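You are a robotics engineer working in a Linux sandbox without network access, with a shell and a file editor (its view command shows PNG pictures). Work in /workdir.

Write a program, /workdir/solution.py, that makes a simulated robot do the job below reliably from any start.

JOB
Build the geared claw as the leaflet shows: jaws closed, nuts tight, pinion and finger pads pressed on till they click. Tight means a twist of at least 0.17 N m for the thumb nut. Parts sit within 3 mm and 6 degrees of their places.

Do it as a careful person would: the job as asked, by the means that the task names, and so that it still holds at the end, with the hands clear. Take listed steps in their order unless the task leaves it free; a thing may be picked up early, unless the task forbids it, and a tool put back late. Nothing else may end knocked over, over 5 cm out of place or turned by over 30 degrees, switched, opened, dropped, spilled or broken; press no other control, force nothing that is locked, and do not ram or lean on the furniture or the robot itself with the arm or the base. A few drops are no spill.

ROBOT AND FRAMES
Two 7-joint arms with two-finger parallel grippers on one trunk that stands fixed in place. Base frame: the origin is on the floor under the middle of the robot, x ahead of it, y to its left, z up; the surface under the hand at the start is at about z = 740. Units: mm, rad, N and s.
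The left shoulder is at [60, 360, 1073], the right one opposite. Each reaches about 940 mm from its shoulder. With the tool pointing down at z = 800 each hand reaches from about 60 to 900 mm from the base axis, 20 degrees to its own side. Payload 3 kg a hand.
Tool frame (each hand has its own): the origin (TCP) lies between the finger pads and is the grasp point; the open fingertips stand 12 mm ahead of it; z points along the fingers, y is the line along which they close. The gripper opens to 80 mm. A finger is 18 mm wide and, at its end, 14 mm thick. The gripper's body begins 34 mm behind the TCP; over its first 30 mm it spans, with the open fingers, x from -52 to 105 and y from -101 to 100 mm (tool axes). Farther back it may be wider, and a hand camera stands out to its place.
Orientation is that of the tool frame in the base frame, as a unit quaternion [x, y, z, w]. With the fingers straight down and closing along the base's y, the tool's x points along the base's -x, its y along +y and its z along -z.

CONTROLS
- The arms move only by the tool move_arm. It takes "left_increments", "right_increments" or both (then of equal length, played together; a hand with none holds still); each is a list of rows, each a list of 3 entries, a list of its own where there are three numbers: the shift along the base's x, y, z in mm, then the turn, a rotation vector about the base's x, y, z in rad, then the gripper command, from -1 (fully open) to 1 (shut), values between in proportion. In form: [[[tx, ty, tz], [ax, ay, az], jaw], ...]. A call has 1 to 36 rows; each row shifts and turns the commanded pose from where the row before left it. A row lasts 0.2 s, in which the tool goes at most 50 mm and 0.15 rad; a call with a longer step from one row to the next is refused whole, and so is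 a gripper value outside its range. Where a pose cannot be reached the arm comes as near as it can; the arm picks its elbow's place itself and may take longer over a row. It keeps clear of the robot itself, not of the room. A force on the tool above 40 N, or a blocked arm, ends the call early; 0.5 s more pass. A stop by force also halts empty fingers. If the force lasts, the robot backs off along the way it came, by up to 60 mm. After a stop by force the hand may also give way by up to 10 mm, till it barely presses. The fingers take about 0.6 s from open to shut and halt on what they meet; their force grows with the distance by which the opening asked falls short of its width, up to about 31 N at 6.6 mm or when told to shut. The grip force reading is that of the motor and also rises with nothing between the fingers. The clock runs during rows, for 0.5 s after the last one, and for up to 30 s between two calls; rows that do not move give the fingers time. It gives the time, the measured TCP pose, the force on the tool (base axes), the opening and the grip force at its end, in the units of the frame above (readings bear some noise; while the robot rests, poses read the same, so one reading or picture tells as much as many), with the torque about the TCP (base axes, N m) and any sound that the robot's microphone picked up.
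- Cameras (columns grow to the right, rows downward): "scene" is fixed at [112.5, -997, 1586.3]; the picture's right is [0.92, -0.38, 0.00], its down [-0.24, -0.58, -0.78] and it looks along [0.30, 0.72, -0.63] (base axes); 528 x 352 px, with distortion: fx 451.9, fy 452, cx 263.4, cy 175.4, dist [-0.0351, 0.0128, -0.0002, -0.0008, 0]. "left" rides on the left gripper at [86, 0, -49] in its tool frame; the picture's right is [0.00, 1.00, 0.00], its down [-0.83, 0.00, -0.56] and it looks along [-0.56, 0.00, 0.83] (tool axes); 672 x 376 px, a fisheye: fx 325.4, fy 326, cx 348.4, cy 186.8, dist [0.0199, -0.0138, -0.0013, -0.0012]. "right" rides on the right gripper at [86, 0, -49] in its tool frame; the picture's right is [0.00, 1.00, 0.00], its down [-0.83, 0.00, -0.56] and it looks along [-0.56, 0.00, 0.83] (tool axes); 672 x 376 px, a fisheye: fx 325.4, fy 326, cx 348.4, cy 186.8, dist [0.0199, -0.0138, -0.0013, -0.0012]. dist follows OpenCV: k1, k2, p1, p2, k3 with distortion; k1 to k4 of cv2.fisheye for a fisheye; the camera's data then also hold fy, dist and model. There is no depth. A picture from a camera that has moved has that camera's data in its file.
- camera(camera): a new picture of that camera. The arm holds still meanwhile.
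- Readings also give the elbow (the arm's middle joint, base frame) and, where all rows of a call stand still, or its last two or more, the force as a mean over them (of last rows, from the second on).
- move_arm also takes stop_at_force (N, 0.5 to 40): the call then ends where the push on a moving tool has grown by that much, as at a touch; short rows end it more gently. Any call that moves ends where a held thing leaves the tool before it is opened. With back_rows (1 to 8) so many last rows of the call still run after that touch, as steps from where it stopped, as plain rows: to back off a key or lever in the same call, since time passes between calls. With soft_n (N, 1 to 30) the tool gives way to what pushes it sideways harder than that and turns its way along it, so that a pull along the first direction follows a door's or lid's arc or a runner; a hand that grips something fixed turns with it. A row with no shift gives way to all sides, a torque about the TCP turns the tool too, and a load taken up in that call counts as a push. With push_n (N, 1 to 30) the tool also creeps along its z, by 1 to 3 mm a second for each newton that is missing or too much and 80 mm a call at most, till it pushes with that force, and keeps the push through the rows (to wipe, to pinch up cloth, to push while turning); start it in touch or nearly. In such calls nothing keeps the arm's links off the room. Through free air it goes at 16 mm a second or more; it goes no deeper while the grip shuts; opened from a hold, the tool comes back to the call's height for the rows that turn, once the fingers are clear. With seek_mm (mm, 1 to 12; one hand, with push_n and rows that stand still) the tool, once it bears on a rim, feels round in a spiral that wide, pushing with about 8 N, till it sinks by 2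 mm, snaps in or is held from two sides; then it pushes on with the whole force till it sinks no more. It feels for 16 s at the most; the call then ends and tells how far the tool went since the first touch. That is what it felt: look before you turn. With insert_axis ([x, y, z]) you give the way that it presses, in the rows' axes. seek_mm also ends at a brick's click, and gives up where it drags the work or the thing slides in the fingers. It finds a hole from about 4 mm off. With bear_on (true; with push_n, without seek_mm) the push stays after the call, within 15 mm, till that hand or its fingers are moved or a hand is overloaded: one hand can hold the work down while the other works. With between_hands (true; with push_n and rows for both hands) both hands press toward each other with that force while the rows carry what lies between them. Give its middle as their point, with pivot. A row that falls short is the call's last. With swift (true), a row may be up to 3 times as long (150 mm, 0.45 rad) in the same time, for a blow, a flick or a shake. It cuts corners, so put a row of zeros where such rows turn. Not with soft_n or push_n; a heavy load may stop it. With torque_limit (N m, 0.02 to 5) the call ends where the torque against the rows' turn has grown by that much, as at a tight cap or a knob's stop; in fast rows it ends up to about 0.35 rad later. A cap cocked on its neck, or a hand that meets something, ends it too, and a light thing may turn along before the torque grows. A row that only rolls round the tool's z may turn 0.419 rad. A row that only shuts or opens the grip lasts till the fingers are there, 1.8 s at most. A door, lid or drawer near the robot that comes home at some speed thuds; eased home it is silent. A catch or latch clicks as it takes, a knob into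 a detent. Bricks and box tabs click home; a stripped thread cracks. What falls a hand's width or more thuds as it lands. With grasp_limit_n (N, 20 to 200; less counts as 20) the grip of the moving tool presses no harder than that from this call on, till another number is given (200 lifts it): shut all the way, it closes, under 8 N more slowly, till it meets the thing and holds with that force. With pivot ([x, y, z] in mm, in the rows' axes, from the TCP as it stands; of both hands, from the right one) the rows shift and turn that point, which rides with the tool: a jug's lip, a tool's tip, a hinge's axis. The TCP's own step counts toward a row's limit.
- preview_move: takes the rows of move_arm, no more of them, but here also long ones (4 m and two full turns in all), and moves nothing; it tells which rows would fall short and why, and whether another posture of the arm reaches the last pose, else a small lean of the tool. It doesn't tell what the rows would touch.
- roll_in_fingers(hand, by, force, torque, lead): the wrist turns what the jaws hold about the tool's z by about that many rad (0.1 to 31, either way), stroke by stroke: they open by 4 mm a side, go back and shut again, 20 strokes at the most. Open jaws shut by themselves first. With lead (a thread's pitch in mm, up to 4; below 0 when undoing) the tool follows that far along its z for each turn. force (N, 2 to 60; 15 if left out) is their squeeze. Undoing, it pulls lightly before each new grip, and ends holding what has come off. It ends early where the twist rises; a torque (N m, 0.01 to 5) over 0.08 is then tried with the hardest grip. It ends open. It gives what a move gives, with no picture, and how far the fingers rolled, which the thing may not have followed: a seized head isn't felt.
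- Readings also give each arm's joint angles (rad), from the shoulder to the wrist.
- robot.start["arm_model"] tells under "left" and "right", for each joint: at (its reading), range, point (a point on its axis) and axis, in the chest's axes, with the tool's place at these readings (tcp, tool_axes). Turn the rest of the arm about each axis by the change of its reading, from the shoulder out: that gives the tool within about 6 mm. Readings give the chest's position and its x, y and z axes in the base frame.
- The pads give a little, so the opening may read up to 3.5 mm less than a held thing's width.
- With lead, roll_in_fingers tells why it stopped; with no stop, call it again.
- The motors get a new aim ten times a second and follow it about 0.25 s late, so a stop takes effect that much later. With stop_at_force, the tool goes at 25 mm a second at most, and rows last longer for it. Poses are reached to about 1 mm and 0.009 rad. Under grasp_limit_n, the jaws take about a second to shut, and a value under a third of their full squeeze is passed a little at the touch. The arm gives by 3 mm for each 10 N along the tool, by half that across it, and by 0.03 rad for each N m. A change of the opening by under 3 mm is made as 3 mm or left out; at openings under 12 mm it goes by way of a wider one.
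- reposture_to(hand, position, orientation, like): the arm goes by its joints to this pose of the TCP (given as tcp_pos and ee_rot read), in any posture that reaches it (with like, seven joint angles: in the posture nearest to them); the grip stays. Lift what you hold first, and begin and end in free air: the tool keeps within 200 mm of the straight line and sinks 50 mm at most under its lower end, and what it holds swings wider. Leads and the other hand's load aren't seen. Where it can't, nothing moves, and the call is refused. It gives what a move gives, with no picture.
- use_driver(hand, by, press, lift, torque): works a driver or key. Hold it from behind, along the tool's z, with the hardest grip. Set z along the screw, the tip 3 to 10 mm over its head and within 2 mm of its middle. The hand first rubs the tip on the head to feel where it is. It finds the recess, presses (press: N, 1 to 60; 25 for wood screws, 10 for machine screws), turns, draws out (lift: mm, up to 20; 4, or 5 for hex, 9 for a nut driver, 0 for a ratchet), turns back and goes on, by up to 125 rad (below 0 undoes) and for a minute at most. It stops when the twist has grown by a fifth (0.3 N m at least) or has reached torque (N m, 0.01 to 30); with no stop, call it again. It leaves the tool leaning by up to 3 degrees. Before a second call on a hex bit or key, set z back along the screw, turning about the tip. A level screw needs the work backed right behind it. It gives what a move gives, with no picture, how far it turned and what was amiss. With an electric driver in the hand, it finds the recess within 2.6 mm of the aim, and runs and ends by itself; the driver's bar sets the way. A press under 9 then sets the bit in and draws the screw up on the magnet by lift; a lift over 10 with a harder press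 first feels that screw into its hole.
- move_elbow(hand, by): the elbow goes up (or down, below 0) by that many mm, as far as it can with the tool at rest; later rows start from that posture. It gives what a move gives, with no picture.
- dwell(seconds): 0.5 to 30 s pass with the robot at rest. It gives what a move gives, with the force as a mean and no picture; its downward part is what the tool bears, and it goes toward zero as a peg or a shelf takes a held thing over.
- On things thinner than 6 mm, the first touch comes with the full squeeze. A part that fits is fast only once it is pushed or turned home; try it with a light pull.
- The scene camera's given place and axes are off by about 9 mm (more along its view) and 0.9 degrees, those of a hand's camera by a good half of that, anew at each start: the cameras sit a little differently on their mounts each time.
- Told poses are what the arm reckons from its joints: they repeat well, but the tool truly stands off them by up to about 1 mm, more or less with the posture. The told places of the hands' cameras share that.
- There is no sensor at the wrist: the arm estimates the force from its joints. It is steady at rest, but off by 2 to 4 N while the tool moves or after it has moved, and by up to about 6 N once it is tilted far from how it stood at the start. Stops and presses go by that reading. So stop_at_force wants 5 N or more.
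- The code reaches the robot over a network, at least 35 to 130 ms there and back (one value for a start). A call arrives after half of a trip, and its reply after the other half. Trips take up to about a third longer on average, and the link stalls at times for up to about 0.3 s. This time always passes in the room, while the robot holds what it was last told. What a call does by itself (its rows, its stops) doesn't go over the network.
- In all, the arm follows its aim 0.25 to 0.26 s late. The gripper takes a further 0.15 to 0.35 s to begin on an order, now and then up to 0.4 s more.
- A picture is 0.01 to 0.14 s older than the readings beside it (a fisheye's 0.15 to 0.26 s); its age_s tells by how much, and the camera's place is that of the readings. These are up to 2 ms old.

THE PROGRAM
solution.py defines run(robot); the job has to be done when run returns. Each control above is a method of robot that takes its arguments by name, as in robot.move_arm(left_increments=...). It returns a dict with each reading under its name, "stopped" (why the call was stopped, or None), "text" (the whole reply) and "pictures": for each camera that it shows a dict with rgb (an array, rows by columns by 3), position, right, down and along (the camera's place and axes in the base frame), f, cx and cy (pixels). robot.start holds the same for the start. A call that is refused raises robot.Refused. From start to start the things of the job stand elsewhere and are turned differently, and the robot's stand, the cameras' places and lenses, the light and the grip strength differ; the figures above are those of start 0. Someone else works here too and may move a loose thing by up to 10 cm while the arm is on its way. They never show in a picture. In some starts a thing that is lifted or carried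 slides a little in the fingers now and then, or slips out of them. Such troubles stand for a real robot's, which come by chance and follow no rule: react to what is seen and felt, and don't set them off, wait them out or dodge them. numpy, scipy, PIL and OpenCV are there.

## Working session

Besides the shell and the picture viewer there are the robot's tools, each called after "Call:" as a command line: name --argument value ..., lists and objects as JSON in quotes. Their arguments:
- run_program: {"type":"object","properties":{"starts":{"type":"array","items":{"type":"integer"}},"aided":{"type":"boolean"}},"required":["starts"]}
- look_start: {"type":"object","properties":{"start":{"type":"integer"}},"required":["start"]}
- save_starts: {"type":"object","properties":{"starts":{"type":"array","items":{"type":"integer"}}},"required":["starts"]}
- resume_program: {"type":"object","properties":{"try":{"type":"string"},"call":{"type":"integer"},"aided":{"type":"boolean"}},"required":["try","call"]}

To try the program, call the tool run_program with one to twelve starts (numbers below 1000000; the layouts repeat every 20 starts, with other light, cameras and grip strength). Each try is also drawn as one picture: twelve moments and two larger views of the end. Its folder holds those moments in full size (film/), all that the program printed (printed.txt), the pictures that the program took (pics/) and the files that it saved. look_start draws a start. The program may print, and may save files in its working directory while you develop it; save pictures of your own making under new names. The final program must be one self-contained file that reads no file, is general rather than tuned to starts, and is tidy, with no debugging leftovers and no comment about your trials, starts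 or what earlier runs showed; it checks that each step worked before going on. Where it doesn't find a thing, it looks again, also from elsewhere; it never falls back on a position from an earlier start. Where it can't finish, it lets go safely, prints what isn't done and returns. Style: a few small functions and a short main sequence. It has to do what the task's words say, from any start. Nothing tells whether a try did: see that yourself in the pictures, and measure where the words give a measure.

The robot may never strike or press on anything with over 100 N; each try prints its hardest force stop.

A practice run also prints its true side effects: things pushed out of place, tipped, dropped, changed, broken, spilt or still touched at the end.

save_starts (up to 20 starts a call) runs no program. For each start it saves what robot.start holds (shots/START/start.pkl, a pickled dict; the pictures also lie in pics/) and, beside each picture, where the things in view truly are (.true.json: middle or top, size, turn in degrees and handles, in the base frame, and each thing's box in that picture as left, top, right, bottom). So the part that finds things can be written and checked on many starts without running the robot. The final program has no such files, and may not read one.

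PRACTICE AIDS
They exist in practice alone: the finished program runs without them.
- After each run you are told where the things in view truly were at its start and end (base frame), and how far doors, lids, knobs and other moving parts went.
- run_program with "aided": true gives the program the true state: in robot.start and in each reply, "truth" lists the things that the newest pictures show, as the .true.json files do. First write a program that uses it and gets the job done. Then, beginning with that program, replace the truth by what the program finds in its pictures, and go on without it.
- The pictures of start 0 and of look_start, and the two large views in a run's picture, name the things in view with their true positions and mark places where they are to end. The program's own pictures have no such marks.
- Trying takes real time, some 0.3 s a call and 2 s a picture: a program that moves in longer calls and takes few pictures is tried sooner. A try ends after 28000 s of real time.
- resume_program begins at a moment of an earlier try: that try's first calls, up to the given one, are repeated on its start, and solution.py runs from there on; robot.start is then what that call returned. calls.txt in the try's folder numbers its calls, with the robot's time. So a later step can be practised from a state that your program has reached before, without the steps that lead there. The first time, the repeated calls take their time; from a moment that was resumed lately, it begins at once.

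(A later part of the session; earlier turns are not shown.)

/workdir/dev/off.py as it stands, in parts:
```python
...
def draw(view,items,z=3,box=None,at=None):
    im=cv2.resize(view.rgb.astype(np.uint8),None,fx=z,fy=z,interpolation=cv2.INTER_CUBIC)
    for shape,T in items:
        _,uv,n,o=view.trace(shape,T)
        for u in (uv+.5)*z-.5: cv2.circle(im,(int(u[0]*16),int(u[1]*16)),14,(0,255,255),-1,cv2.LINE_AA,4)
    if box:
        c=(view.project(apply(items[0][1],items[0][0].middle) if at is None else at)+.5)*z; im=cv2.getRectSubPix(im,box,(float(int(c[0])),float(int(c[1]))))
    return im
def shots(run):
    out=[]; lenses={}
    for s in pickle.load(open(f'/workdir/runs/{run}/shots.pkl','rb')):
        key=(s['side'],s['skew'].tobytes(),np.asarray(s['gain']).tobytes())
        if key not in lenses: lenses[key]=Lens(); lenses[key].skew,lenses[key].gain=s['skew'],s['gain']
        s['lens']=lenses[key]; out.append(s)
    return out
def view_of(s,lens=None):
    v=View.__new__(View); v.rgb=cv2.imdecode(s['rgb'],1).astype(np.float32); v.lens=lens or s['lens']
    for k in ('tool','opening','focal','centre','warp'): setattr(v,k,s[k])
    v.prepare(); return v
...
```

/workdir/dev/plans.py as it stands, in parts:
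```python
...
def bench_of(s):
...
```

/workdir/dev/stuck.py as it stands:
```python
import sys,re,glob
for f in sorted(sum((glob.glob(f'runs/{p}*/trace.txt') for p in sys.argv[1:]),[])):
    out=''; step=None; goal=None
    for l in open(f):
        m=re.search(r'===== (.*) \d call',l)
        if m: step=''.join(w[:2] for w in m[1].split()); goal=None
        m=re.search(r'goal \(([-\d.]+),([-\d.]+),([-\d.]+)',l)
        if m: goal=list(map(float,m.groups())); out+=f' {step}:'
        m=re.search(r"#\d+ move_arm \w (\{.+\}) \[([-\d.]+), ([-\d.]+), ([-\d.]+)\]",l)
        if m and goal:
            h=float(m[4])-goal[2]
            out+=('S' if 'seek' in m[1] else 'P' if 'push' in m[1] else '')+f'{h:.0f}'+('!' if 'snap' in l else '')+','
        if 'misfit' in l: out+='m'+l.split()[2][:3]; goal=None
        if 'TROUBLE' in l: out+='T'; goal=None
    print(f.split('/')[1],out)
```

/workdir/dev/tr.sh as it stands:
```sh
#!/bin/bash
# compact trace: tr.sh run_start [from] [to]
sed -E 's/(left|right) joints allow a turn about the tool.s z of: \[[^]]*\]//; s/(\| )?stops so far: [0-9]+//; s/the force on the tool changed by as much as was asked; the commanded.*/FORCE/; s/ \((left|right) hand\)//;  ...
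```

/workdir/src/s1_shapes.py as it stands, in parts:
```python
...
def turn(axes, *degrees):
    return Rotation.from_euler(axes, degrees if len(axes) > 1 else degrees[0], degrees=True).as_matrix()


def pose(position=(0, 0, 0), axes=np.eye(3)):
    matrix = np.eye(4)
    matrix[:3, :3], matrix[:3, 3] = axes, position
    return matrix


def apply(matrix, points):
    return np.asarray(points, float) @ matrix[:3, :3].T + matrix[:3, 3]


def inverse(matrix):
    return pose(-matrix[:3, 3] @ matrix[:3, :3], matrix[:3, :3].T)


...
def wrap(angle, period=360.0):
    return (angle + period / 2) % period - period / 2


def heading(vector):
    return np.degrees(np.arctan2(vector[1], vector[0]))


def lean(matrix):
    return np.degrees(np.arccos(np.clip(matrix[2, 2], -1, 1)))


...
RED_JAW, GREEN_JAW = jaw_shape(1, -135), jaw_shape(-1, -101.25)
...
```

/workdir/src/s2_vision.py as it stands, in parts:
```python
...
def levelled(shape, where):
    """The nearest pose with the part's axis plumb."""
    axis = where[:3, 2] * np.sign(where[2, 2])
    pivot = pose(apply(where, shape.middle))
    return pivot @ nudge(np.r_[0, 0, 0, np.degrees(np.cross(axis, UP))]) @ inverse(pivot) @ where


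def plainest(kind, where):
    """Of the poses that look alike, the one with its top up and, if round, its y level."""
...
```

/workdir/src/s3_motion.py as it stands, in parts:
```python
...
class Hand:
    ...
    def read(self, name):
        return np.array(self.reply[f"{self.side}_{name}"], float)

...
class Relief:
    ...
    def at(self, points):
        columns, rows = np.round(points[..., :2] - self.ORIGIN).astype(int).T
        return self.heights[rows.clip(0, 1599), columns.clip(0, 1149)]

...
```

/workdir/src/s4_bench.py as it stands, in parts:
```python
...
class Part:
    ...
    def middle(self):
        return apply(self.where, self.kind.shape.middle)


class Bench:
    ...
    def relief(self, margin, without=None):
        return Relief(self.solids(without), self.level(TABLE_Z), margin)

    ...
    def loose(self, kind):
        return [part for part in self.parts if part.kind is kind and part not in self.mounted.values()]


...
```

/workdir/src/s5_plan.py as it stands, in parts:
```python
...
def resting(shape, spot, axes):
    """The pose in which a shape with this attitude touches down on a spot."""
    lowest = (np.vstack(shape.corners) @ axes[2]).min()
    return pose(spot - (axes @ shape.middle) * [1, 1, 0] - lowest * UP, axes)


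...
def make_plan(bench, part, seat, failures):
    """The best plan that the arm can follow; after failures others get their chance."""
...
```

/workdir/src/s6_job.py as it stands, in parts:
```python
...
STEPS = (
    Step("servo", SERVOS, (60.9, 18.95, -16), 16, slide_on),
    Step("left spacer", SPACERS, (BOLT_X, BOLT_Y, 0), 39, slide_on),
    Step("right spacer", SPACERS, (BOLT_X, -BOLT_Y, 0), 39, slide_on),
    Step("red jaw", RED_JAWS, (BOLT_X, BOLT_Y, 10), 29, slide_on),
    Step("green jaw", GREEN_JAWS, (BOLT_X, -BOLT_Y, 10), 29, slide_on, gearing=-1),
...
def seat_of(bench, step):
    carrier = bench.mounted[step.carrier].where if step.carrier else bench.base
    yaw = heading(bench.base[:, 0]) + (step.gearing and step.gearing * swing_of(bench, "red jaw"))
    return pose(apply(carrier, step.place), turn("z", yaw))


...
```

Call:
run_program --starts '[60,61,65,66,67,71,72,73]' --aided true

```text
start 60: the program ran to its end; ended at 1740 s after 556 calls; force stops 0; side effects: none; picture: runs/018_start60/film.png
truly, at the start (base frame, mm): micro servo middle [508.0, 9.0, 770.0], turned 103.0 degrees; bridge plate middle [355.0, -340.0, 765.0], turned -90.0 degrees; red jaw middle [496.0, 70.0, 771.0], turned -90.0 degrees; nylon spacer middle [305.0, 36.0, 759.0], turned -141.0 degrees; green jaw middle [496.0, -310.0, 771.0], turned -90.0 degrees; nylon spacer middle [354.0, 170.0, 759.0], turned -56.0 degrees; white pinion middle [540.0, -230.0, 764.0], turned -90.0 degrees; thumb nut middle [264.0, -208.0, 746.0], turned 109.0 degrees; finger pad middle [429.0, 17.0, 761.0], turned -142.0 degrees; thumb nut middle [311.0, -100.0, 760.0], turned 11.0 degrees; finger pad middle [390.0, -5.0, 761.0], turned 90.0 degrees; claw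 base middle [470.0, -120.0, 786.0], turned -90.0 degrees; geared claw leaflet middle [775.0, -108.0, 873.0], turned -73.0 degrees; claw project board middle [440.0, -120.0, 751.0], turned -90.0 degrees; purple t-shirt middle [918.0, -450.0, 1085.0], its own corners (two of the hem, then the upper outer ends) [[969.0, -461.0, 1052.0], [963.0, -424.0, 1051.0], [891.0, -391.0, 1051.0], [924.0, -561.0, 1057.0]], the middle of its top edge [870.0, -463.0, 1051.0], 17% lying open
truly, at the end (base frame, mm): micro servo middle [532.0, -100.0, 778.0], turned -89.0 degrees; bridge plate middle [489.0, -120.0, 801.0], turned -90.0 degrees; red jaw middle [456.0, -97.0, 798.0], turned -89.0 degrees; green jaw middle [456.0, -144.0, 798.0], turned -89.0 degrees; white pinion middle [532.0, -95.0, 798.0], turned -152.0 degrees; thumb nut middle [490.0, -144.0, 811.0], turned 178.0 degrees; finger pad middle [404.0, -130.0, 805.0], turned -144.0 degrees; thumb nut middle [489.0, -96.0, 811.0], turned 16.0 degrees; finger pad middle [404.0, -113.0, 805.0], turned 150.0 degrees
servo: the servo is not where it was
right spacer: it has slipped out of the fingers
right spacer: it has slipped out of the fingers
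right thumb nut: it has slipped out of the fingers
red finger pad: it has slipped out of the fingers
The claw is built.

start 61: the program ran to its end; ended at 1601 s after 513 calls; force stops 0; side effects: none; picture: runs/018_start61/film.png
truly, at the start (base frame, mm): micro servo middle [675.0, 138.0, 770.0], turned -19.0 degrees; bridge plate middle [455.0, -190.0, 765.0], turned -90.0 degrees; red jaw middle [596.0, 220.0, 771.0], turned -90.0 degrees; nylon spacer middle [512.0, 256.0, 759.0], turned 175.0 degrees; green jaw middle [596.0, -160.0, 771.0], turned -90.0 degrees; nylon spacer middle [381.0, -23.0, 759.0], turned 0.0 degrees; white pinion middle [444.0, 62.0, 764.0], turned 36.0 degrees; thumb nut middle [690.0, -155.0, 760.0], turned -144.0 degrees; finger pad middle [545.0, 166.0, 761.0], turned 108.0 degrees; thumb nut middle [698.0, -107.0, 760.0], turned 29.0 degrees; finger pad middle [499.0, 134.0, 761.0], turned -2.0 degrees; claw base middle [570.0, 30.0, 786.0], turned -90.0 degrees; purple t-shirt middle [1018.0, -300.0, 1085.0], its own corners (two of the hem, then the upper outer ends) [[1069.0, -311.0, 1052.0], [1063.0, -274.0, 1051.0], [991.0, -241.0, 1051.0], [1024.0, -412.0, 1057.0]], the middle of its top edge [969.0, -313.0, 1051.0], 17% lying open; claw project board middle [540.0, 30.0, 751.0], turned -90.0 degrees
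truly, at the end (base frame, mm): bridge plate middle [589.0, 29.0, 801.0], turned -90.0 degrees; red jaw middle [555.0, 53.0, 798.0], turned -90.0 degrees; green jaw middle [555.0, 5.0, 798.0], turned -90.0 degrees; white pinion middle [631.0, 53.0, 798.0], turned 118.0 degrees; thumb nut middle [589.0, 5.0, 811.0], turned -143.0 degrees; finger pad middle [503.0, 20.0, 805.0], turned 80.0 degrees; thumb nut middle [589.0, 53.0, 811.0], turned 10.0 degrees; finger pad middle [502.0, 38.0, 805.0], turned 27.0 degrees
servo: it has slipped out of the fingers
red jaw: it has slipped out of the fingers
red finger pad: it has slipped out of the fingers
The claw is built.

start 65: the program ran to its end; ended at 1431 s after 446 calls; force stops 0; side effects: none; picture: runs/018_start65/film.png
truly, at the start (base frame, mm): micro servo middle [740.0, 90.0, 770.0], turned -90.0 degrees; bridge plate middle [555.0, -240.0, 765.0], turned -90.0 degrees; red jaw middle [696.0, 170.0, 771.0], turned -90.0 degrees; nylon spacer middle [457.0, 19.0, 745.0], turned -56.0 degrees; green jaw middle [696.0, -210.0, 771.0], turned -90.0 degrees; nylon spacer middle [457.0, -46.0, 745.0], turned -96.0 degrees; white pinion middle [699.0, -121.0, 764.0], turned 128.0 degrees; thumb nut middle [482.0, -107.0, 760.0], turned -48.0 degrees; finger pad middle [777.0, -6.0, 761.0], turned 80.0 degrees; thumb nut middle [502.0, -163.0, 760.0], turned 68.0 degrees; finger pad middle [703.0, 95.0, 761.0], turned 71.0 degrees; claw base middle [670.0, -20.0, 786.0], turned -90.0 degrees; claw project board middle [640.0, -20.0, 751.0], turned -90.0 degrees
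truly, at the end (base frame, mm): bridge plate middle [689.0, -19.0, 801.0], turned -90.0 degrees; red jaw middle [656.0, 5.0, 798.0], turned -90.0 degrees; green jaw middle [657.0, -43.0, 798.0], turned -90.0 degrees; nylon spacer middle [690.0, -43.0, 783.0], turned -96.0 degrees; white pinion middle [732.0, 5.0, 798.0], turned -120.0 degrees; thumb nut middle [690.0, 5.0, 811.0], turned -72.0 degrees; finger pad middle [604.0, -28.0, 805.0], turned 8.0 degrees; thumb nut middle [690.0, -43.0, 811.0], turned 40.0 degrees; finger pad middle [604.0, -10.0, 805.0], turned 156.0 degrees
left spacer: it has slipped out of the fingers
pinion: it has slipped out of the fingers
red finger pad: it has slipped out of the fingers
The claw is built.

start 66: the program ran to its end; ended at 1728 s after 573 calls; force stops 0; side effects: none; picture: runs/018_start66/film.png
truly, at the start (base frame, mm): micro servo middle [580.0, -164.0, 770.0], turned 73.0 degrees; bridge plate middle [355.0, -340.0, 765.0], turned -90.0 degrees; red jaw middle [496.0, 70.0, 771.0], turned -90.0 degrees; nylon spacer middle [576.0, 130.0, 759.0], turned -168.0 degrees; green jaw middle [496.0, -310.0, 771.0], turned -90.0 degrees; nylon spacer middle [405.0, 165.0, 759.0], turned 0.0 degrees; white pinion middle [334.0, -183.0, 764.0], turned 153.0 degrees; thumb nut middle [268.0, -66.0, 746.0], turned 159.0 degrees; finger pad middle [444.0, -15.0, 761.0], turned -5.0 degrees; thumb nut middle [425.0, -246.0, 760.0], turned -103.0 degrees; finger pad middle [536.0, -5.0, 761.0], turned -73.0 degrees; claw base middle [470.0, -120.0, 786.0], turned -90.0 degrees; claw project board middle [440.0, -120.0, 751.0], turned -90.0 degrees; orange t-shirt middle [912.0, 301.0,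 1085.0], its own corners (two of the hem, then the upper outer ends) [[885.0, 343.0, 1051.0], [922.0, 304.0, 1051.0], [888.0, 192.0, 1051.0], [878.0, 270.0, 1051.0]], the middle of its top edge [897.0, 279.0, 1120.0], 16% lying open; geared claw leaflet middle [762.0, -167.0, 873.0], turned -92.0 degrees
truly, at the end (base frame, mm): bridge plate middle [489.0, -121.0, 801.0], turned -89.0 degrees; red jaw middle [454.0, -97.0, 798.0], turned -89.0 degrees; green jaw middle [454.0, -145.0, 798.0], turned -90.0 degrees; white pinion middle [531.0, -96.0, 798.0], turned -120.0 degrees; thumb nut middle [489.0, -145.0, 811.0], turned 166.0 degrees; finger pad middle [402.0, -113.0, 805.0], turned -33.0 degrees; thumb nut middle [488.0, -97.0, 811.0], turned -69.0 degrees; finger pad middle [402.0, -130.0, 805.0], turned -72.0 degrees
red jaw: it has slipped out of the fingers
green jaw: it has slipped out of the fingers
bridge: there is no way to grip the bridge
The claw is built.

start 67: the program ran to its end; ended at 1114 s after 311 calls; force stops 0; side effects: none; picture: runs/018_start67/film.png
truly, at the start (base frame, mm): micro servo middle [584.0, 46.0, 770.0], turned -26.0 degrees; bridge plate middle [355.0, -290.0, 765.0], turned -90.0 degrees; red jaw middle [496.0, 120.0, 771.0], turned -90.0 degrees; nylon spacer middle [315.0, 101.0, 759.0], turned -82.0 degrees; green jaw middle [496.0, -260.0, 771.0], turned -90.0 degrees; nylon spacer middle [290.0, -59.0, 759.0], turned -28.0 degrees; white pinion middle [540.0, -180.0, 764.0], turned -90.0 degrees; thumb nut middle [347.0, -183.0, 760.0], turned 68.0 degrees; finger pad middle [576.0, -34.0, 761.0], turned -107.0 degrees; thumb nut middle [330.0, 59.0, 760.0], turned -140.0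 degrees; finger pad middle [427.0, 28.0, 761.0], turned -162.0 degrees; geared claw leaflet middle [774.0, -45.0, 873.0], turned -83.0 degrees; claw base middle [470.0, -70.0, 786.0], turned -90.0 degrees; orange t-shirt middle [912.0, 351.0, 1085.0], its own corners (two of the hem, then the upper outer ends) [[885.0, 393.0, 1051.0], [922.0, 354.0, 1051.0], [888.0, 242.0, 1051.0], [878.0, 320.0, 1051.0]], the middle of its top edge [897.0, 329.0, 1120.0], 16% lying open; claw project board middle [440.0, -70.0, 751.0], turned -90.0 degrees
truly, at the end (base frame, mm): micro servo middle [531.0, -51.0, 778.0], turned -90.0 degrees; bridge plate middle [355.0, -290.0, 765.0], turned -90.0 degrees; red jaw middle [455.0, -46.0, 798.0], turned -89.0 degrees; nylon spacer middle [489.0, -93.0, 783.0], turned -81.0 degrees; green jaw middle [485.0, -218.0, 767.0], turned -91.0 degrees; white pinion middle [540.0, -180.0, 764.0], turned -90.0 degrees; thumb nut middle [347.0, -183.0, 760.0], turned 68.0 degrees; finger pad middle [576.0, -34.0, 761.0], turned -107.0 degrees; thumb nut middle [330.0, 59.0, 760.0], turned -140.0 degrees; finger pad middle [427.0, 28.0, 761.0], turned -162.0 degrees
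green jaw: it has slipped out of the fingers
green jaw: there is no way to grip the green jaw
green jaw: there is no way to grip the green jaw
green jaw: there is no way to grip the green jaw
green jaw: there is no way to grip the green jaw
Not finished: the green jaw could not be fitted. Not fitted: green jaw, bridge, left thumb nut, right thumb nut, pinion, red finger pad, green finger pad.

start 71: the program ran to its end; ended at 1971 s after 598 calls; force stops 0; side effects: none; picture: runs/018_start71/film.png
truly, at the start (base frame, mm): micro servo middle [670.0, 17.0, 770.0], turned 175.0 degrees; bridge plate middle [455.0, -290.0, 765.0], turned -90.0 degrees; red jaw middle [596.0, 120.0, 771.0], turned -90.0 degrees; nylon spacer middle [716.0, 147.0, 750.0], turned -85.0 degrees; green jaw middle [596.0, -260.0, 771.0], turned -90.0 degrees; nylon spacer middle [507.0, 214.0, 759.0], turned -145.0 degrees; white pinion middle [640.0, -180.0, 764.0], turned -90.0 degrees; thumb nut middle [498.0, -249.0, 760.0], turned 46.0 degrees; finger pad middle [681.0, -104.0, 761.0], turned 139.0 degrees; thumb nut middle [417.0, -88.0, 760.0], turned -152.0 degrees; finger pad middle [520.0, 49.0, 761.0], turned -156.0 degrees; claw base middle [570.0, -70.0, 786.0], turned -90.0 degrees; claw project board middle [540.0, -70.0, 751.0], turned -90.0 degrees
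truly, at the end (base frame, mm): micro servo middle [631.0, -52.0, 778.0], turned -90.0 degrees; bridge plate middle [589.0, -71.0, 801.0], turned -90.0 degrees; red jaw middle [555.0, -47.0, 798.0], turned -89.0 degrees; green jaw middle [555.0, -95.0, 798.0], turned -90.0 degrees; white pinion middle [631.0, -47.0, 798.0], turned 27.0 degrees; thumb nut middle [589.0, -95.0, 811.0], turned 80.0 degrees; finger pad middle [502.0, -81.0, 805.0], turned 77.0 degrees; thumb nut middle [589.0, -47.0, 811.0], turned -147.0 degrees; finger pad middle [502.0, -63.0, 805.0], turned -127.0 degrees
bridge: it has slipped out of the fingers
bridge: the bridge has moved
pinion: it has slipped out of the fingers
pinion: it does not go on
red finger pad: it has slipped out of the fingers
green finger pad: it has slipped out of the fingers
The claw is built.

start 72: the program ran to its end; ended at 1767 s after 555 calls; force stops 0; side effects: none; picture: runs/018_start72/film.png
truly, at the start (base frame, mm): micro servo middle [562.0, 46.0, 770.0], turned 58.0 degrees; bridge plate middle [405.0, -290.0, 765.0], turned -90.0 degrees; red jaw middle [546.0, 120.0, 771.0], turned -90.0 degrees; nylon spacer middle [458.0, 168.0, 759.0], turned 65.0 degrees; green jaw middle [546.0, -260.0, 771.0], turned -90.0 degrees; nylon spacer middle [538.0, 231.0, 759.0], turned 171.0 degrees; white pinion middle [378.0, -94.0, 764.0], turned 101.0 degrees; thumb nut middle [317.0, -292.0, 752.0], turned -89.0 degrees; finger pad middle [510.0, 45.0, 761.0], turned 90.0 degrees; thumb nut middle [594.0, -323.0, 760.0], turned -85.0 degrees; finger pad middle [619.0, 65.0, 761.0], turned -101.0 degrees; claw base middle [520.0, -70.0, 786.0], turned -90.0 degrees; claw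 project board middle [490.0, -70.0, 751.0], turned -90.0 degrees; geared claw leaflet middle [801.0, -124.0, 873.0], turned -96.0 degrees
truly, at the end (base frame, mm): bridge plate middle [539.0, -71.0, 801.0], turned -90.0 degrees; red jaw middle [506.0, -47.0, 798.0], turned -90.0 degrees; green jaw middle [506.0, -95.0, 798.0], turned -91.0 degrees; white pinion middle [582.0, -47.0, 798.0], turned 179.0 degrees; thumb nut middle [539.0, -95.0, 811.0], turned 106.0 degrees; finger pad middle [454.0, -62.0, 805.0], turned 90.0 degrees; thumb nut middle [539.0, -47.0, 811.0], turned -81.0 degrees; finger pad middle [454.0, -79.0, 805.0], turned -100.0 degrees
servo: it has slipped out of the fingers
green jaw: it has caught and turned in the fingers
right thumb nut: the thumb nut is not where it was
The claw is built.

start 73: the program ran to its end; ended at 1673 s after 525 calls; force stops 0; side effects: none; picture: runs/018_start73/film.png
truly, at the start (base frame, mm): micro servo middle [583.0, -100.0, 770.0], turned 59.0 degrees; bridge plate middle [355.0, -290.0, 765.0], turned -90.0 degrees; red jaw middle [496.0, 120.0, 771.0], turned -90.0 degrees; nylon spacer middle [494.0, 175.0, 759.0], turned -10.0 degrees; green jaw middle [496.0, -260.0, 771.0], turned -90.0 degrees; nylon spacer middle [257.0, -178.0, 745.0], turned -178.0 degrees; white pinion middle [438.0, -162.0, 764.0], turned 174.0 degrees; thumb nut middle [314.0, -212.0, 760.0], turned -170.0 degrees; finger pad middle [474.0, 65.0, 761.0], turned -86.0 degrees; thumb nut middle [492.0, -180.0, 760.0], turned -176.0 degrees; finger pad middle [579.0, -36.0, 761.0], turned -15.0 degrees; claw base middle [470.0, -70.0, 786.0], turned -90.0 degrees; claw project board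 middle [440.0, -70.0, 751.0], turned -90.0 degrees; geared claw leaflet middle [774.0, -24.0, 873.0], turned -80.0 degrees; purple t-shirt middle [918.0, -400.0, 1085.0], its own corners (two of the hem, then the upper outer ends) [[969.0, -411.0, 1052.0], [963.0, -374.0, 1051.0], [891.0, -341.0, 1051.0], [924.0, -511.0, 1057.0]], the middle of its top edge [870.0, -413.0, 1051.0], 17% lying open; orange t-shirt middle [912.0, 351.0, 1085.0], its own corners (two of the hem, then the upper outer ends) [[885.0, 393.0, 1051.0], [922.0, 354.0, 1051.0], [888.0, 242.0, 1051.0], [878.0, 320.0, 1051.0]], the middle of its top edge [897.0, 329.0, 1120.0], 16% lying open
truly, at the end (base frame, mm): bridge plate middle [489.0, -70.0, 801.0], turned -90.0 degrees; red jaw middle [456.0, -46.0, 798.0], turned -90.0 degrees; green jaw middle [455.0, -94.0, 798.0], turned -91.0 degrees; white pinion middle [532.0, -47.0, 798.0], turned 151.0 degrees; thumb nut middle [489.0, -94.0, 811.0], turned -142.0 degrees; finger pad middle [403.0, -60.0, 805.0], turned -81.0 degrees; thumb nut middle [490.0, -46.0, 811.0], turned 124.0 degrees; finger pad middle [404.0, -78.0, 805.0], turned -106.0 degrees
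right spacer: it has slipped out of the fingers
right spacer: the spacer has moved
red jaw: it has slipped out of the fingers
green jaw: it has slipped out of the fingers
right thumb nut: it has slipped out of the fingers
The claw is built.
```

```bash
cd /workdir; python3 dev/stuck.py 018; grep -c "heard: pop" runs/018*/trace.txt; W=220 dev/tr.sh 018_start67 330 620; python3 - <<'EOF'
exec(open('/workdir/dev/off.py').read())
S=shots('018_start67'); E=[s for s in S if s['tag']=='examine' and s['step']=='green jaw'][-2:]
print([t for t in E[-1]['truth'] if 'green' in t['name']])
ims=[draw(view_of(s),[(GREEN_JAW,[w for n,w in S[-1]['parts'] if n=='green jaw'][0])],2,(640,480)) for s in E]
cv2.imwrite('/tmp/a.png',np.hstack(ims)[...,::-1])
EOF
```

```text
018_start60 T se:-0,m0.8 lesp:1,m0.9TT risp:22,22,S1,m0.5 reja:1,m0.7 grja:0,m0.3 br:0,m0.6 lethnu: lethnu:-1,m0.5T rithnu: rithnu:-0,m0.3 pi:5,1,P1,P-0!,m1.4T refipa:8,1,P-1!,m1.2 grfipa:9,1,P1,P1,P1,P1,P1,m1.1
018_start61 T se:-0,m1.3 lesp:0,m0.4 risp:1,1,m0.8T reja:10,10,S0,m0.4 grja:1,m0.7 br:0,m0.4 lethnu: lethnu:-0,m0.6 rithnu: rithnu:-1,m0.5 pi:2,P2,P2,P2,P2,P2,m1.6T refipa:10,10,P9,S-1!,m1.1 grfipa:10,10,P5,S0!,m1.4
018_start65  se:0,m1.1T lesp:0,m0.7 risp:21,1,m0.7 reja:10,1,m0.6 grja:10,1,m0.8 br:0,m0.7 lethnu: lethnu:-0,m0.4 rithnu: rithnu:6,-1,m0.4T pi:2,1,P1,P-0!,m0.7T refipa:8,1,P-1!,m1.2 grfipa:9,9,P9,S-1!,m0.7
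018_start66  se:16,16,S-1,m1.0 lesp:21,22,S1,m0.5 risp:22,22,S1,m0.7T reja:11,10,S1,m0.9T grja:11,11,S1,m0.6T br:0,0,m0.6 lethnu: lethnu:-1,m0.4 rithnu: rithnu:-1,m0.5 pi:2,P1,P0!,m1.2 refipa:9,9,P9,S-1!,m1.1 grfipa:-0,P-0,P-0,P-0,P-0,P-0,m1.8
018_start67  se:16,0,m1.2 lesp:1,m0.4 risp:0,m1.0 reja:10,0,m0.7TTTTTT
018_start71  se:16,-0,m0.8 lesp:21,21,S1,m0.5 risp:1,m0.6 reja:10,8,7,S-0,m0.5 grja:11,10,S1,m0.7TT br:0,m0.4 lethnu: lethnu:-1,m1.0 rithnu: rithnu:-1,m1.0T pi:6,5,P5,P5,P5,P5,P5,T pi:1,P0,P-1!,m1.2T refipa:9,9,P0,P-1!,m1.1T grfipa:0,P-1!,m1.1
018_start72 T se:0,m0.8 lesp:21,0,m1.0 risp:0,m0.5 reja:11,0,m0.8 grja:10,10,S2,T grja:11,11,S1,m0.8 br:0,m0.8 lethnu: lethnu:-1,m0.7T rithnu: rithnu:-1,m0.6 pi:1,P1,P0!,m0.9 refipa:9,9,P0,P0,P0,P0,P0,m1.4 grfipa:0,P0,P0,P0,P0,P0,m1.3
018_start73  se:16,-1,m1.2 lesp:1,m0.9TT risp:0,m0.9T reja:10,10,S1,m0.7T grja:1,1,m0.5 br:0,m0.7 lethnu: lethnu:-1,m0.3T rithnu: rithnu:6,-0,m0.5 pi:1,P-0!,m0.7 refipa:1,P1,P-0!,m0.8 grfipa:8,1,P-0!,m0.9
runs/018_start60/trace.txt:0
runs/018_start61/trace.txt:1
runs/018_start65/trace.txt:0
runs/018_start66/trace.txt:0
runs/018_start67/trace.txt:0
runs/018_start71/trace.txt:0
runs/018_start72/trace.txt:0
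runs/018_start73/trace.txt:0
[330] follow_claw (470.0,-68.7,777.6|y0.4,l0.0) ser(60.4,18.4,-16.0|y-0.5,l0.0)
[330] misfit 0.74
[330] ===== green jaw 0 call 136
[345] examine 2 views (529.3,-259.2,761.8|y0.1,l0.0) q0.64 fill0.80
[352] #143 reposture_to r {} [517.9,-296.1,927.0] F [1.5,-0.7,-3.1] w 79.9
[352] make_plan right seats=True pick(497.3,-265.8,775.3|[12. 0. 0.]) e0.46 place(456.8,-99.4,801.1|[12. -0. 0.]) e0.46 grip[0. 0. 9.] lean>0
[363] reach_for refit [-0.11 -0.24 -0.46]
[366] pick_up w15.1 held[-33.25 0.03 12.99]
[368] INJECTED DROP at (486.3,-224.8,864.4|[12. 0. 0.])
[370] #152 r {} [486.3,-224.6,864.6] F [1.1,-1.1,-0.5] w 23.0 heard: thud
[372] TROUBLE it has slipped out of the fingers
[419] survey gre(518.7,-217.3,758.7|y-1.4,l8.1) pin(539.5,-179.8,753.0|y0.4,l0.0) bri(354.7,-289.7,760.8|y180.0,l0.0) thu(329.4,59.7,753.5|y0.0,l0.0) thu(346.7,-182.5,752.8|y-0.0,l0.0) fin(575.3,-33.3,753.2|y0.0,l0.0) fi
[419] ===== green jaw 1 call 176
[509] examine 4 views (518.8,-217.3,758.7|y-1.3,l8.1) q0.65 fill0.80 cpu59
[509] TROUBLE there is no way to grip the green jaw
[584] survey gre(518.7,-217.5,758.6|y-1.4,l7.9) pin(539.4,-179.8,753.0|y0.5,l0.0) bri(354.4,-289.3,761.2|y0.3,l0.0) thu(346.1,-182.7,753.1|y0.0,l0.0) thu(329.4,59.9,754.0|y-0.0,l0.0) fin(426.4,28.8,754.0|y-0.0,l0.0) fin(
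[584] ===== green jaw 2 call 209
[{'name': 'green jaw', 'centre': [485.0, -218.0, 767.0], 'size': [52.0, 120.0, 19.0], 'yaw': -91.0, 'tilt': 8, 'foot_top_z': [750.0, 784.0]}]
```

View /tmp/a.png

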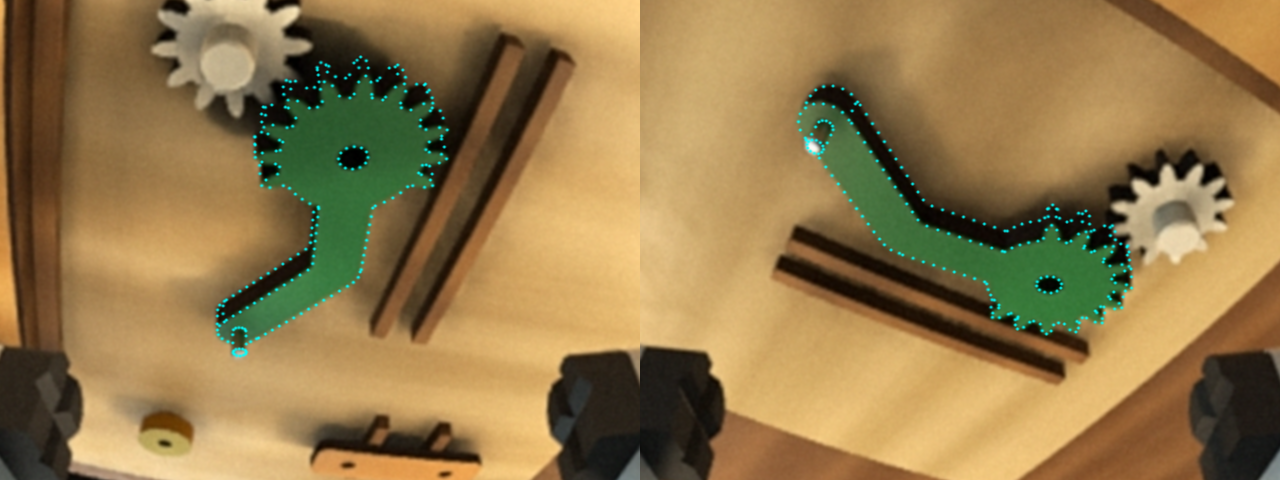

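```bash
cd /workdir; t=$(grep "heard: pop" runs/018_start61/trace.txt | sed 's/^\[\([0-9]*\)\].*/\1/'); W=200 dev/tr.sh 018_start61 $((t-22)) $((t+45)); echo; t=$(grep "no way to grip" runs/018_start66/trace.txt | sed 's/^\[\([0-9]*\)\].*/\1/'); W=330 dev/tr.sh 018_start66 $((t-30)) $((t+110)) | grep -v '#'; grep -c preview runs/018_start66/trace.txt; echo;  t=$(grep "caught and turned" runs/018_start72/trace.txt | sed 's/^\[\([0-9]*\)\].*/\1/'); W=200 dev/tr.sh 018_start72 $((t-22)) $((t+15))
```

```text
[1520] pick_up w14.3 held[ 0.06 -0. 14.53]
[1522] check_load d[ 0.04 0.12 -2.44] rot[-0.01 1.6 -0. ] m0.66
[1522] follow_claw (569.3,29.1,777.6|y-0.0,l0.0) ser(60.6,18.8,-16.0|y-0.9,l0.2) red(18.6,23.5,10.0|y-0.2,l0.0) gre(18.8,-24.5,10.0|y0.3,l0.0)
[1525] goal (502.4,19.2,809.2|[-90. -2. -0.]) at (502.6,18.8,822.5|[-90. -2. -0.])
[1527] #484 l {'saf': 7} [502.5,19.1,819.3] F [0.4,-1.0,1.7] w 15.8 stopped in row 4: FORCE
[1528] #485 l {'saf': 7} [502.4,19.0,819.1] F [-0.2,0.1,1.5] w 15.8 stopped in row 3: FORCE
[1530] #486 l {'push_n': 6} [502.0,19.7,814.5] F [1.7,-1.0,1.3] w 15.8
[1539] #487 l {'push_n': 22,'seek_mm': 4} [500.3,18.8,809.6] F [0.9,-1.7,-0.5] w 15.8 the left tool went since the first touch: [-1.9,-0.6,-0.5] | heard: snap | stopped in row 3: it sank and bears aga
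[1541] #488 l {} [500.3,18.8,809.6] F [0.5,-1.2,-0.4] w 25.8 heard: pop
[1550] follow_claw (570.2,29.3,777.5|y0.1,l0.0) ser(60.6,18.8,-16.0|y-0.9,l0.3) red(18.6,23.6,10.0|y-0.5,l0.0) gre(19.2,-24.2,10.0|y0.6,l0.0)
[1550] misfit 1.47
[1559] #495 l {'saf': 7} [504.8,19.2,826.2] F [0.7,-0.5,0.7] w 0.0 stopped in row 6: FORCE
[1562] #497 l {'push_n': 26} [504.7,19.1,824.7] F [-1.6,5.6,25.9] w 0.0 heard: snap
[1573] follow_claw (570.1,29.3,777.5|y0.0,l0.0) ser(60.5,18.7,-16.0|y-1.0,l0.6) red(18.4,23.7,10.0|y-0.4,l0.0) gre(19.1,-24.2,10.0|y0.7,l0.0)

[768] reach_for refit [-0.41 0.72 0.7 ]
[772] pick_up w22.8 held[-0.01 0. 14.93]
[793] examine 2 views (309.7,19.0,753.1|y169.7,l0.0) q0.70 fill0.77
[793] TROUBLE there is no way to grip the bridge
[850] survey pin(334.1,-183.7,753.7|y2.7,l0.0) bri(309.2,18.8,753.3|y-9.9,l0.0) thu(425.5,-246.3,753.8|y0.0,l0.0) thu(267.9,-66.3,739.5|y-0.0,l0.0) fin(444.1,-15.2,754.3|y0.0,l0.0) fin(536.0,-5.0,754.3|y-0.0,l0.0) leaflet(664.6,-167.9,740.3|y-2.2,l27.0) cpu13
[850] ===== bridge 1 call 336
[877] examine 2 views (309.7,19.0,753.6|y-10.3,l0.0) q0.67 fill0.82
[877] make_plan right seats=False pick(309.7,19.0,768.1|[80. 0. 0.]) e0.44 place(310.4,19.8,768.8|[80. 0. 0.]) e0.43 grip[ 0. 0. 11.5] lean>0
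[888] reach_for refit [0.08 0.31 0.7 ]
[892] pick_up w22.8 held[-1.05 0. 14.41]
0

[445] reach_for refit [ 0.02 0.04 -0.34]
[449] pick_up w15.2 held[-32.69 0.03 13.58]
[452] check_load d[ 0.62 0.28 -0.9 ] rot[-0. 0.21 0.01] m0.65
[452] follow_claw (519.6,-70.0,777.9|y0.0,l0.0) ser(60.8,18.9,-16.0|y-0.7,l0.0) red(18.4,24.0,10.0|y0.5,l0.0)
[454] goal (506.8,-100.5,800.4|[11. -0. -0.]) at (507.1,-100.5,834.0|[11. 0. -0.])
[457] #186 r {'saf': 7} [507.1,-100.1,810.7] F [1.5,0.9,1.0] w 15.2 stopped in row 10: FORCE
[458] #187 r {'saf': 7} [506.7,-100.4,810.8] F [2.1,2.3,2.2] w 15.2 stopped in row 3: FORCE
[465] #188 r {'push_n': 12,'seek_mm': 4} [508.0,-99.4,802.8] F [-0.2,0.9,4.1] w 15.2 the right tool went since the first touch: [1.1,1.3,-7.7] | stopped in row 3: it sank and bears again,or is held fr
[465] check_load d[ 0.03 -0.31 -2.84] rot[-0.99 -3.25 0.34] m0.66
[465] TROUBLE it has caught and turned in the fingers
```

```bash
cd /workdir; cat > dev/drops.py <<'EOF'
src=open('/workdir/dev/plans.py').read().split("if __name__")[0]; exec(src)
from scipy.optimize import minimize
def settle(b,part,xy,rng):
    sh=part.kind.shape; H=b.relief(0,part); pts=sh.skin-sh.middle
    com=np.average(sh.centres,axis=0,weights=[cv2.contourArea(o.astype(np.float32))*(h-l) for o,l,h in sh.prisms])-sh.middle
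    R0=turn('z',rng.uniform(0,360))@(turn('y',rng.normal(0,15)) if rng.random()<0.6 else Rotation.random(random_state=rng.integers(1e9)).as_matrix())
    def ev(v):
        R=Rotation.from_rotvec(np.radians([v[0],v[1],0])).as_matrix()@R0; p=pts@R.T+[xy[0],xy[1],0]
        z=(H.at(p)-p[:,2]).max(); return z+(R@com)[2],R,z
    v=np.zeros(2); f=ev(v)[0]
    for step in [4]*150+[1]*100+[.3]*60:
        w=v+rng.normal(0,step,2); g=ev(w)[0]
        if g<f: v,f=w,g
    _,R,z=ev(v); T=pose(np.r_[xy,z]-R@sh.middle,R)
    if abs(wrap(lean(T),180))<3: T=levelled(sh,T)
    return plainest(part.kind,T)
def case(seed):
    rng=np.random.default_rng(seed); b=bench_of(int(rng.integers(20))); k=int(rng.integers(11))
    for i,step in enumerate(STEPS[:k+1]):
        seat=seat_of(b,step)
        if not b.loose(step.kind): b.parts.append(Part(step.kind,seat))
        part=min(b.loose(step.kind), key=lambda part: np.linalg.norm(part.middle - seat[:3, 3]))
        if i<k: part.where=seat; b.mounted[step.name]=part
    u=rng.random()**1.5; part.where=settle(b,part,((1-u)*part.middle+u*seat[:3,3])[:2]+rng.normal(0,18,2),rng)
    return b,part,seat,step
if __name__=='__main__':
  for seed in (range(int(sys.argv[1]),int(sys.argv[2])) if len(sys.argv)==3 else map(int,sys.argv[1:])):
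    b,part,seat,step=case(seed); t0=time.time(); rel=apply(inverse(b.base),part.middle); o=f'{seed} {step.name} at {rel.round(0)} lean {lean(part.where):.0f}: '
    for k in range(5):
        try: p=make_plan(b,part,seat,0)
        except Trouble: o+='FAIL'; break
        o+='S' if p.seats else f'r{lean(p.target):.0f} '
        part.where=p.target
        if p.seats: break
        if lean(p.target)<50: part.where=plainest(part.kind,resting(part.kind.shape,np.r_[part.middle[:2],754],turn('z',heading(p.target[:,0]))))
    else: o+='FAIL loop'
    print(o,round(time.time()-t0),flush=True)
EOF
(timeout 550 python3 dev/drops.py 0 150 > /tmp/p1.txt 2>&1 & timeout 550 python3 dev/drops.py 150 300 > /tmp/p2.txt 2>&1; wait); cat /tmp/p1.txt /tmp/p2.txt > /tmp/d0.txt; wc -l /tmp/d0.txt; grep FAIL /tmp/d0.txt | sort -k2,3 | cut -c1-100
```

```text
300 /tmp/d0.txt
1 bridge at [ 15. -40.  31.] lean 46: FAIL 0
109 bridge at [-12. -73.   0.] lean 34: FAIL 0
161 bridge at [ -8. -90.  -8.] lean 23: FAIL 0
165 bridge at [ -55. -137.  -15.] lean 24: FAIL 0
169 bridge at [  3. -55.  11.] lean 63: FAIL 0
177 bridge at [-112. -183.  -17.] lean 19: FAIL 0
190 bridge at [-122. -230.   -4.] lean 90: FAIL 0
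193 bridge at [ -86. -190.  -17.] lean 19: FAIL 0
221 bridge at [-110. -198.   -5.] lean 88: FAIL 0
224 bridge at [-110. -217.  -14.] lean 41: FAIL 0
243 bridge at [ 10. -61.  -1.] lean 63: FAIL 0
277 bridge at [-112. -179.  -17.] lean 19: FAIL 0
38 bridge at [ -85. -190.  -11.] lean 11: FAIL 0
73 bridge at [-100. -178.  -21.] lean 0: FAIL 1
95 bridge at [ 40. -26.  15.] lean 35: FAIL 0
174 green finger pad at [-39.  -3.   8.] lean 0: FAIL 6
268 green finger pad at [33.  1. 34.] lean 102: FAIL 3
275 green finger pad at [-31.  14.  20.] lean 106: FAIL 3
280 green finger pad at [-5.  4. 14.] lean 72: FAIL 5
41 green finger pad at [-9. 14. 24.] lean 45: FAIL 5
82 green finger pad at [-26.  -5.   8.] lean 180: FAIL 8
129 green jaw at [  19. -176.  -15.] lean 166: FAIL 0
139 green jaw at [  18. -134.  -11.] lean 11: FAIL 0
143 green jaw at [ 20. -21.  40.] lean 29: FAIL 0
18 green jaw at [  34. -109.   -5.] lean 27: FAIL 0
19 green jaw at [ 27. -53.  24.] lean 97: FAIL 0
211 green jaw at [   5. -145.   -4.] lean 90: FAIL 0
222 green jaw at [  41. -120.   -7.] lean 27: FAIL 0
238 green jaw at [ 39. -38.  20.] lean 90: FAIL 0
245 green jaw at [  54. -110.   -4.] lean 23: FAIL 0
281 green jaw at [ 3. -9. 30.] lean 22: FAIL 0
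48 green jaw at [ 26. -88.  -3.] lean 23: FAIL 0
61 green jaw at [ 11. -96.  -1.] lean 113: FAIL 0
78 green jaw at [ 13. -64.  11.] lean 15: FAIL 0
81 green jaw at [  12. -165.   -8.] lean 9: FAIL 1
233 left spacer at [  2. 162. -19.] lean 0: FAIL 7
114 pinion at [ 53. -87. -12.] lean 143: FAIL 2
124 pinion at [ 44. -38.  27.] lean 111: FAIL 2
170 pinion at [48. 66.  1.] lean 98: FAIL 1
198 pinion at [ 82. -39.  10.] lean 148: FAIL 2
203 pinion at [-79. -16.  22.] lean 124: FAIL 1
50 pinion at [ 75. -33.  12.] lean 143: FAIL 2
155 red jaw at [13. 66. 23.] lean 44: FAIL 0
209 red jaw at [ -4. 113. -12.] lean 149: FAIL 0
258 red jaw at [21. 40. 11.] lean 9: FAIL 1
261 red jaw at [ 25. 109. -15.] lean 0: FAIL 1
269 red jaw at [ 49. 139.  -3.] lean 84: FAIL 0
35 red jaw at [ 44. 152. -10.] lean 9: FAIL 0
49 red jaw at [27. 87.  2.] lean 20: FAIL 0
91 red jaw at [-4. 37. 18.] lean 27: FAIL 0
253 right spacer at [ -6. 164. -13.] lean 90: FAIL 6
210 right thumb nut at [-52. -52.  10.] lean 44: FAIL 9
293 right thumb nut at [  4. -53.  16.] lean 29: FAIL 16
113 servo at [68. 64. -3.] lean 59: FAIL 0
142 servo at [ 35. 141.  -9.] lean 122: FAIL 2
149 servo at [ 90. -17.  -5.] lean 21: FAIL 2
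230 servo at [ 76.  83. -18.] lean 90: r90 r90 r90 r90 r90 FAIL loop 7
297 servo at [91. 17. 11.] lean 37: FAIL 0
53 servo at [96.  6. -9.] lean 74: FAIL 2
85 servo at [-44.  88. -18.] lean 90: FAIL 3
```

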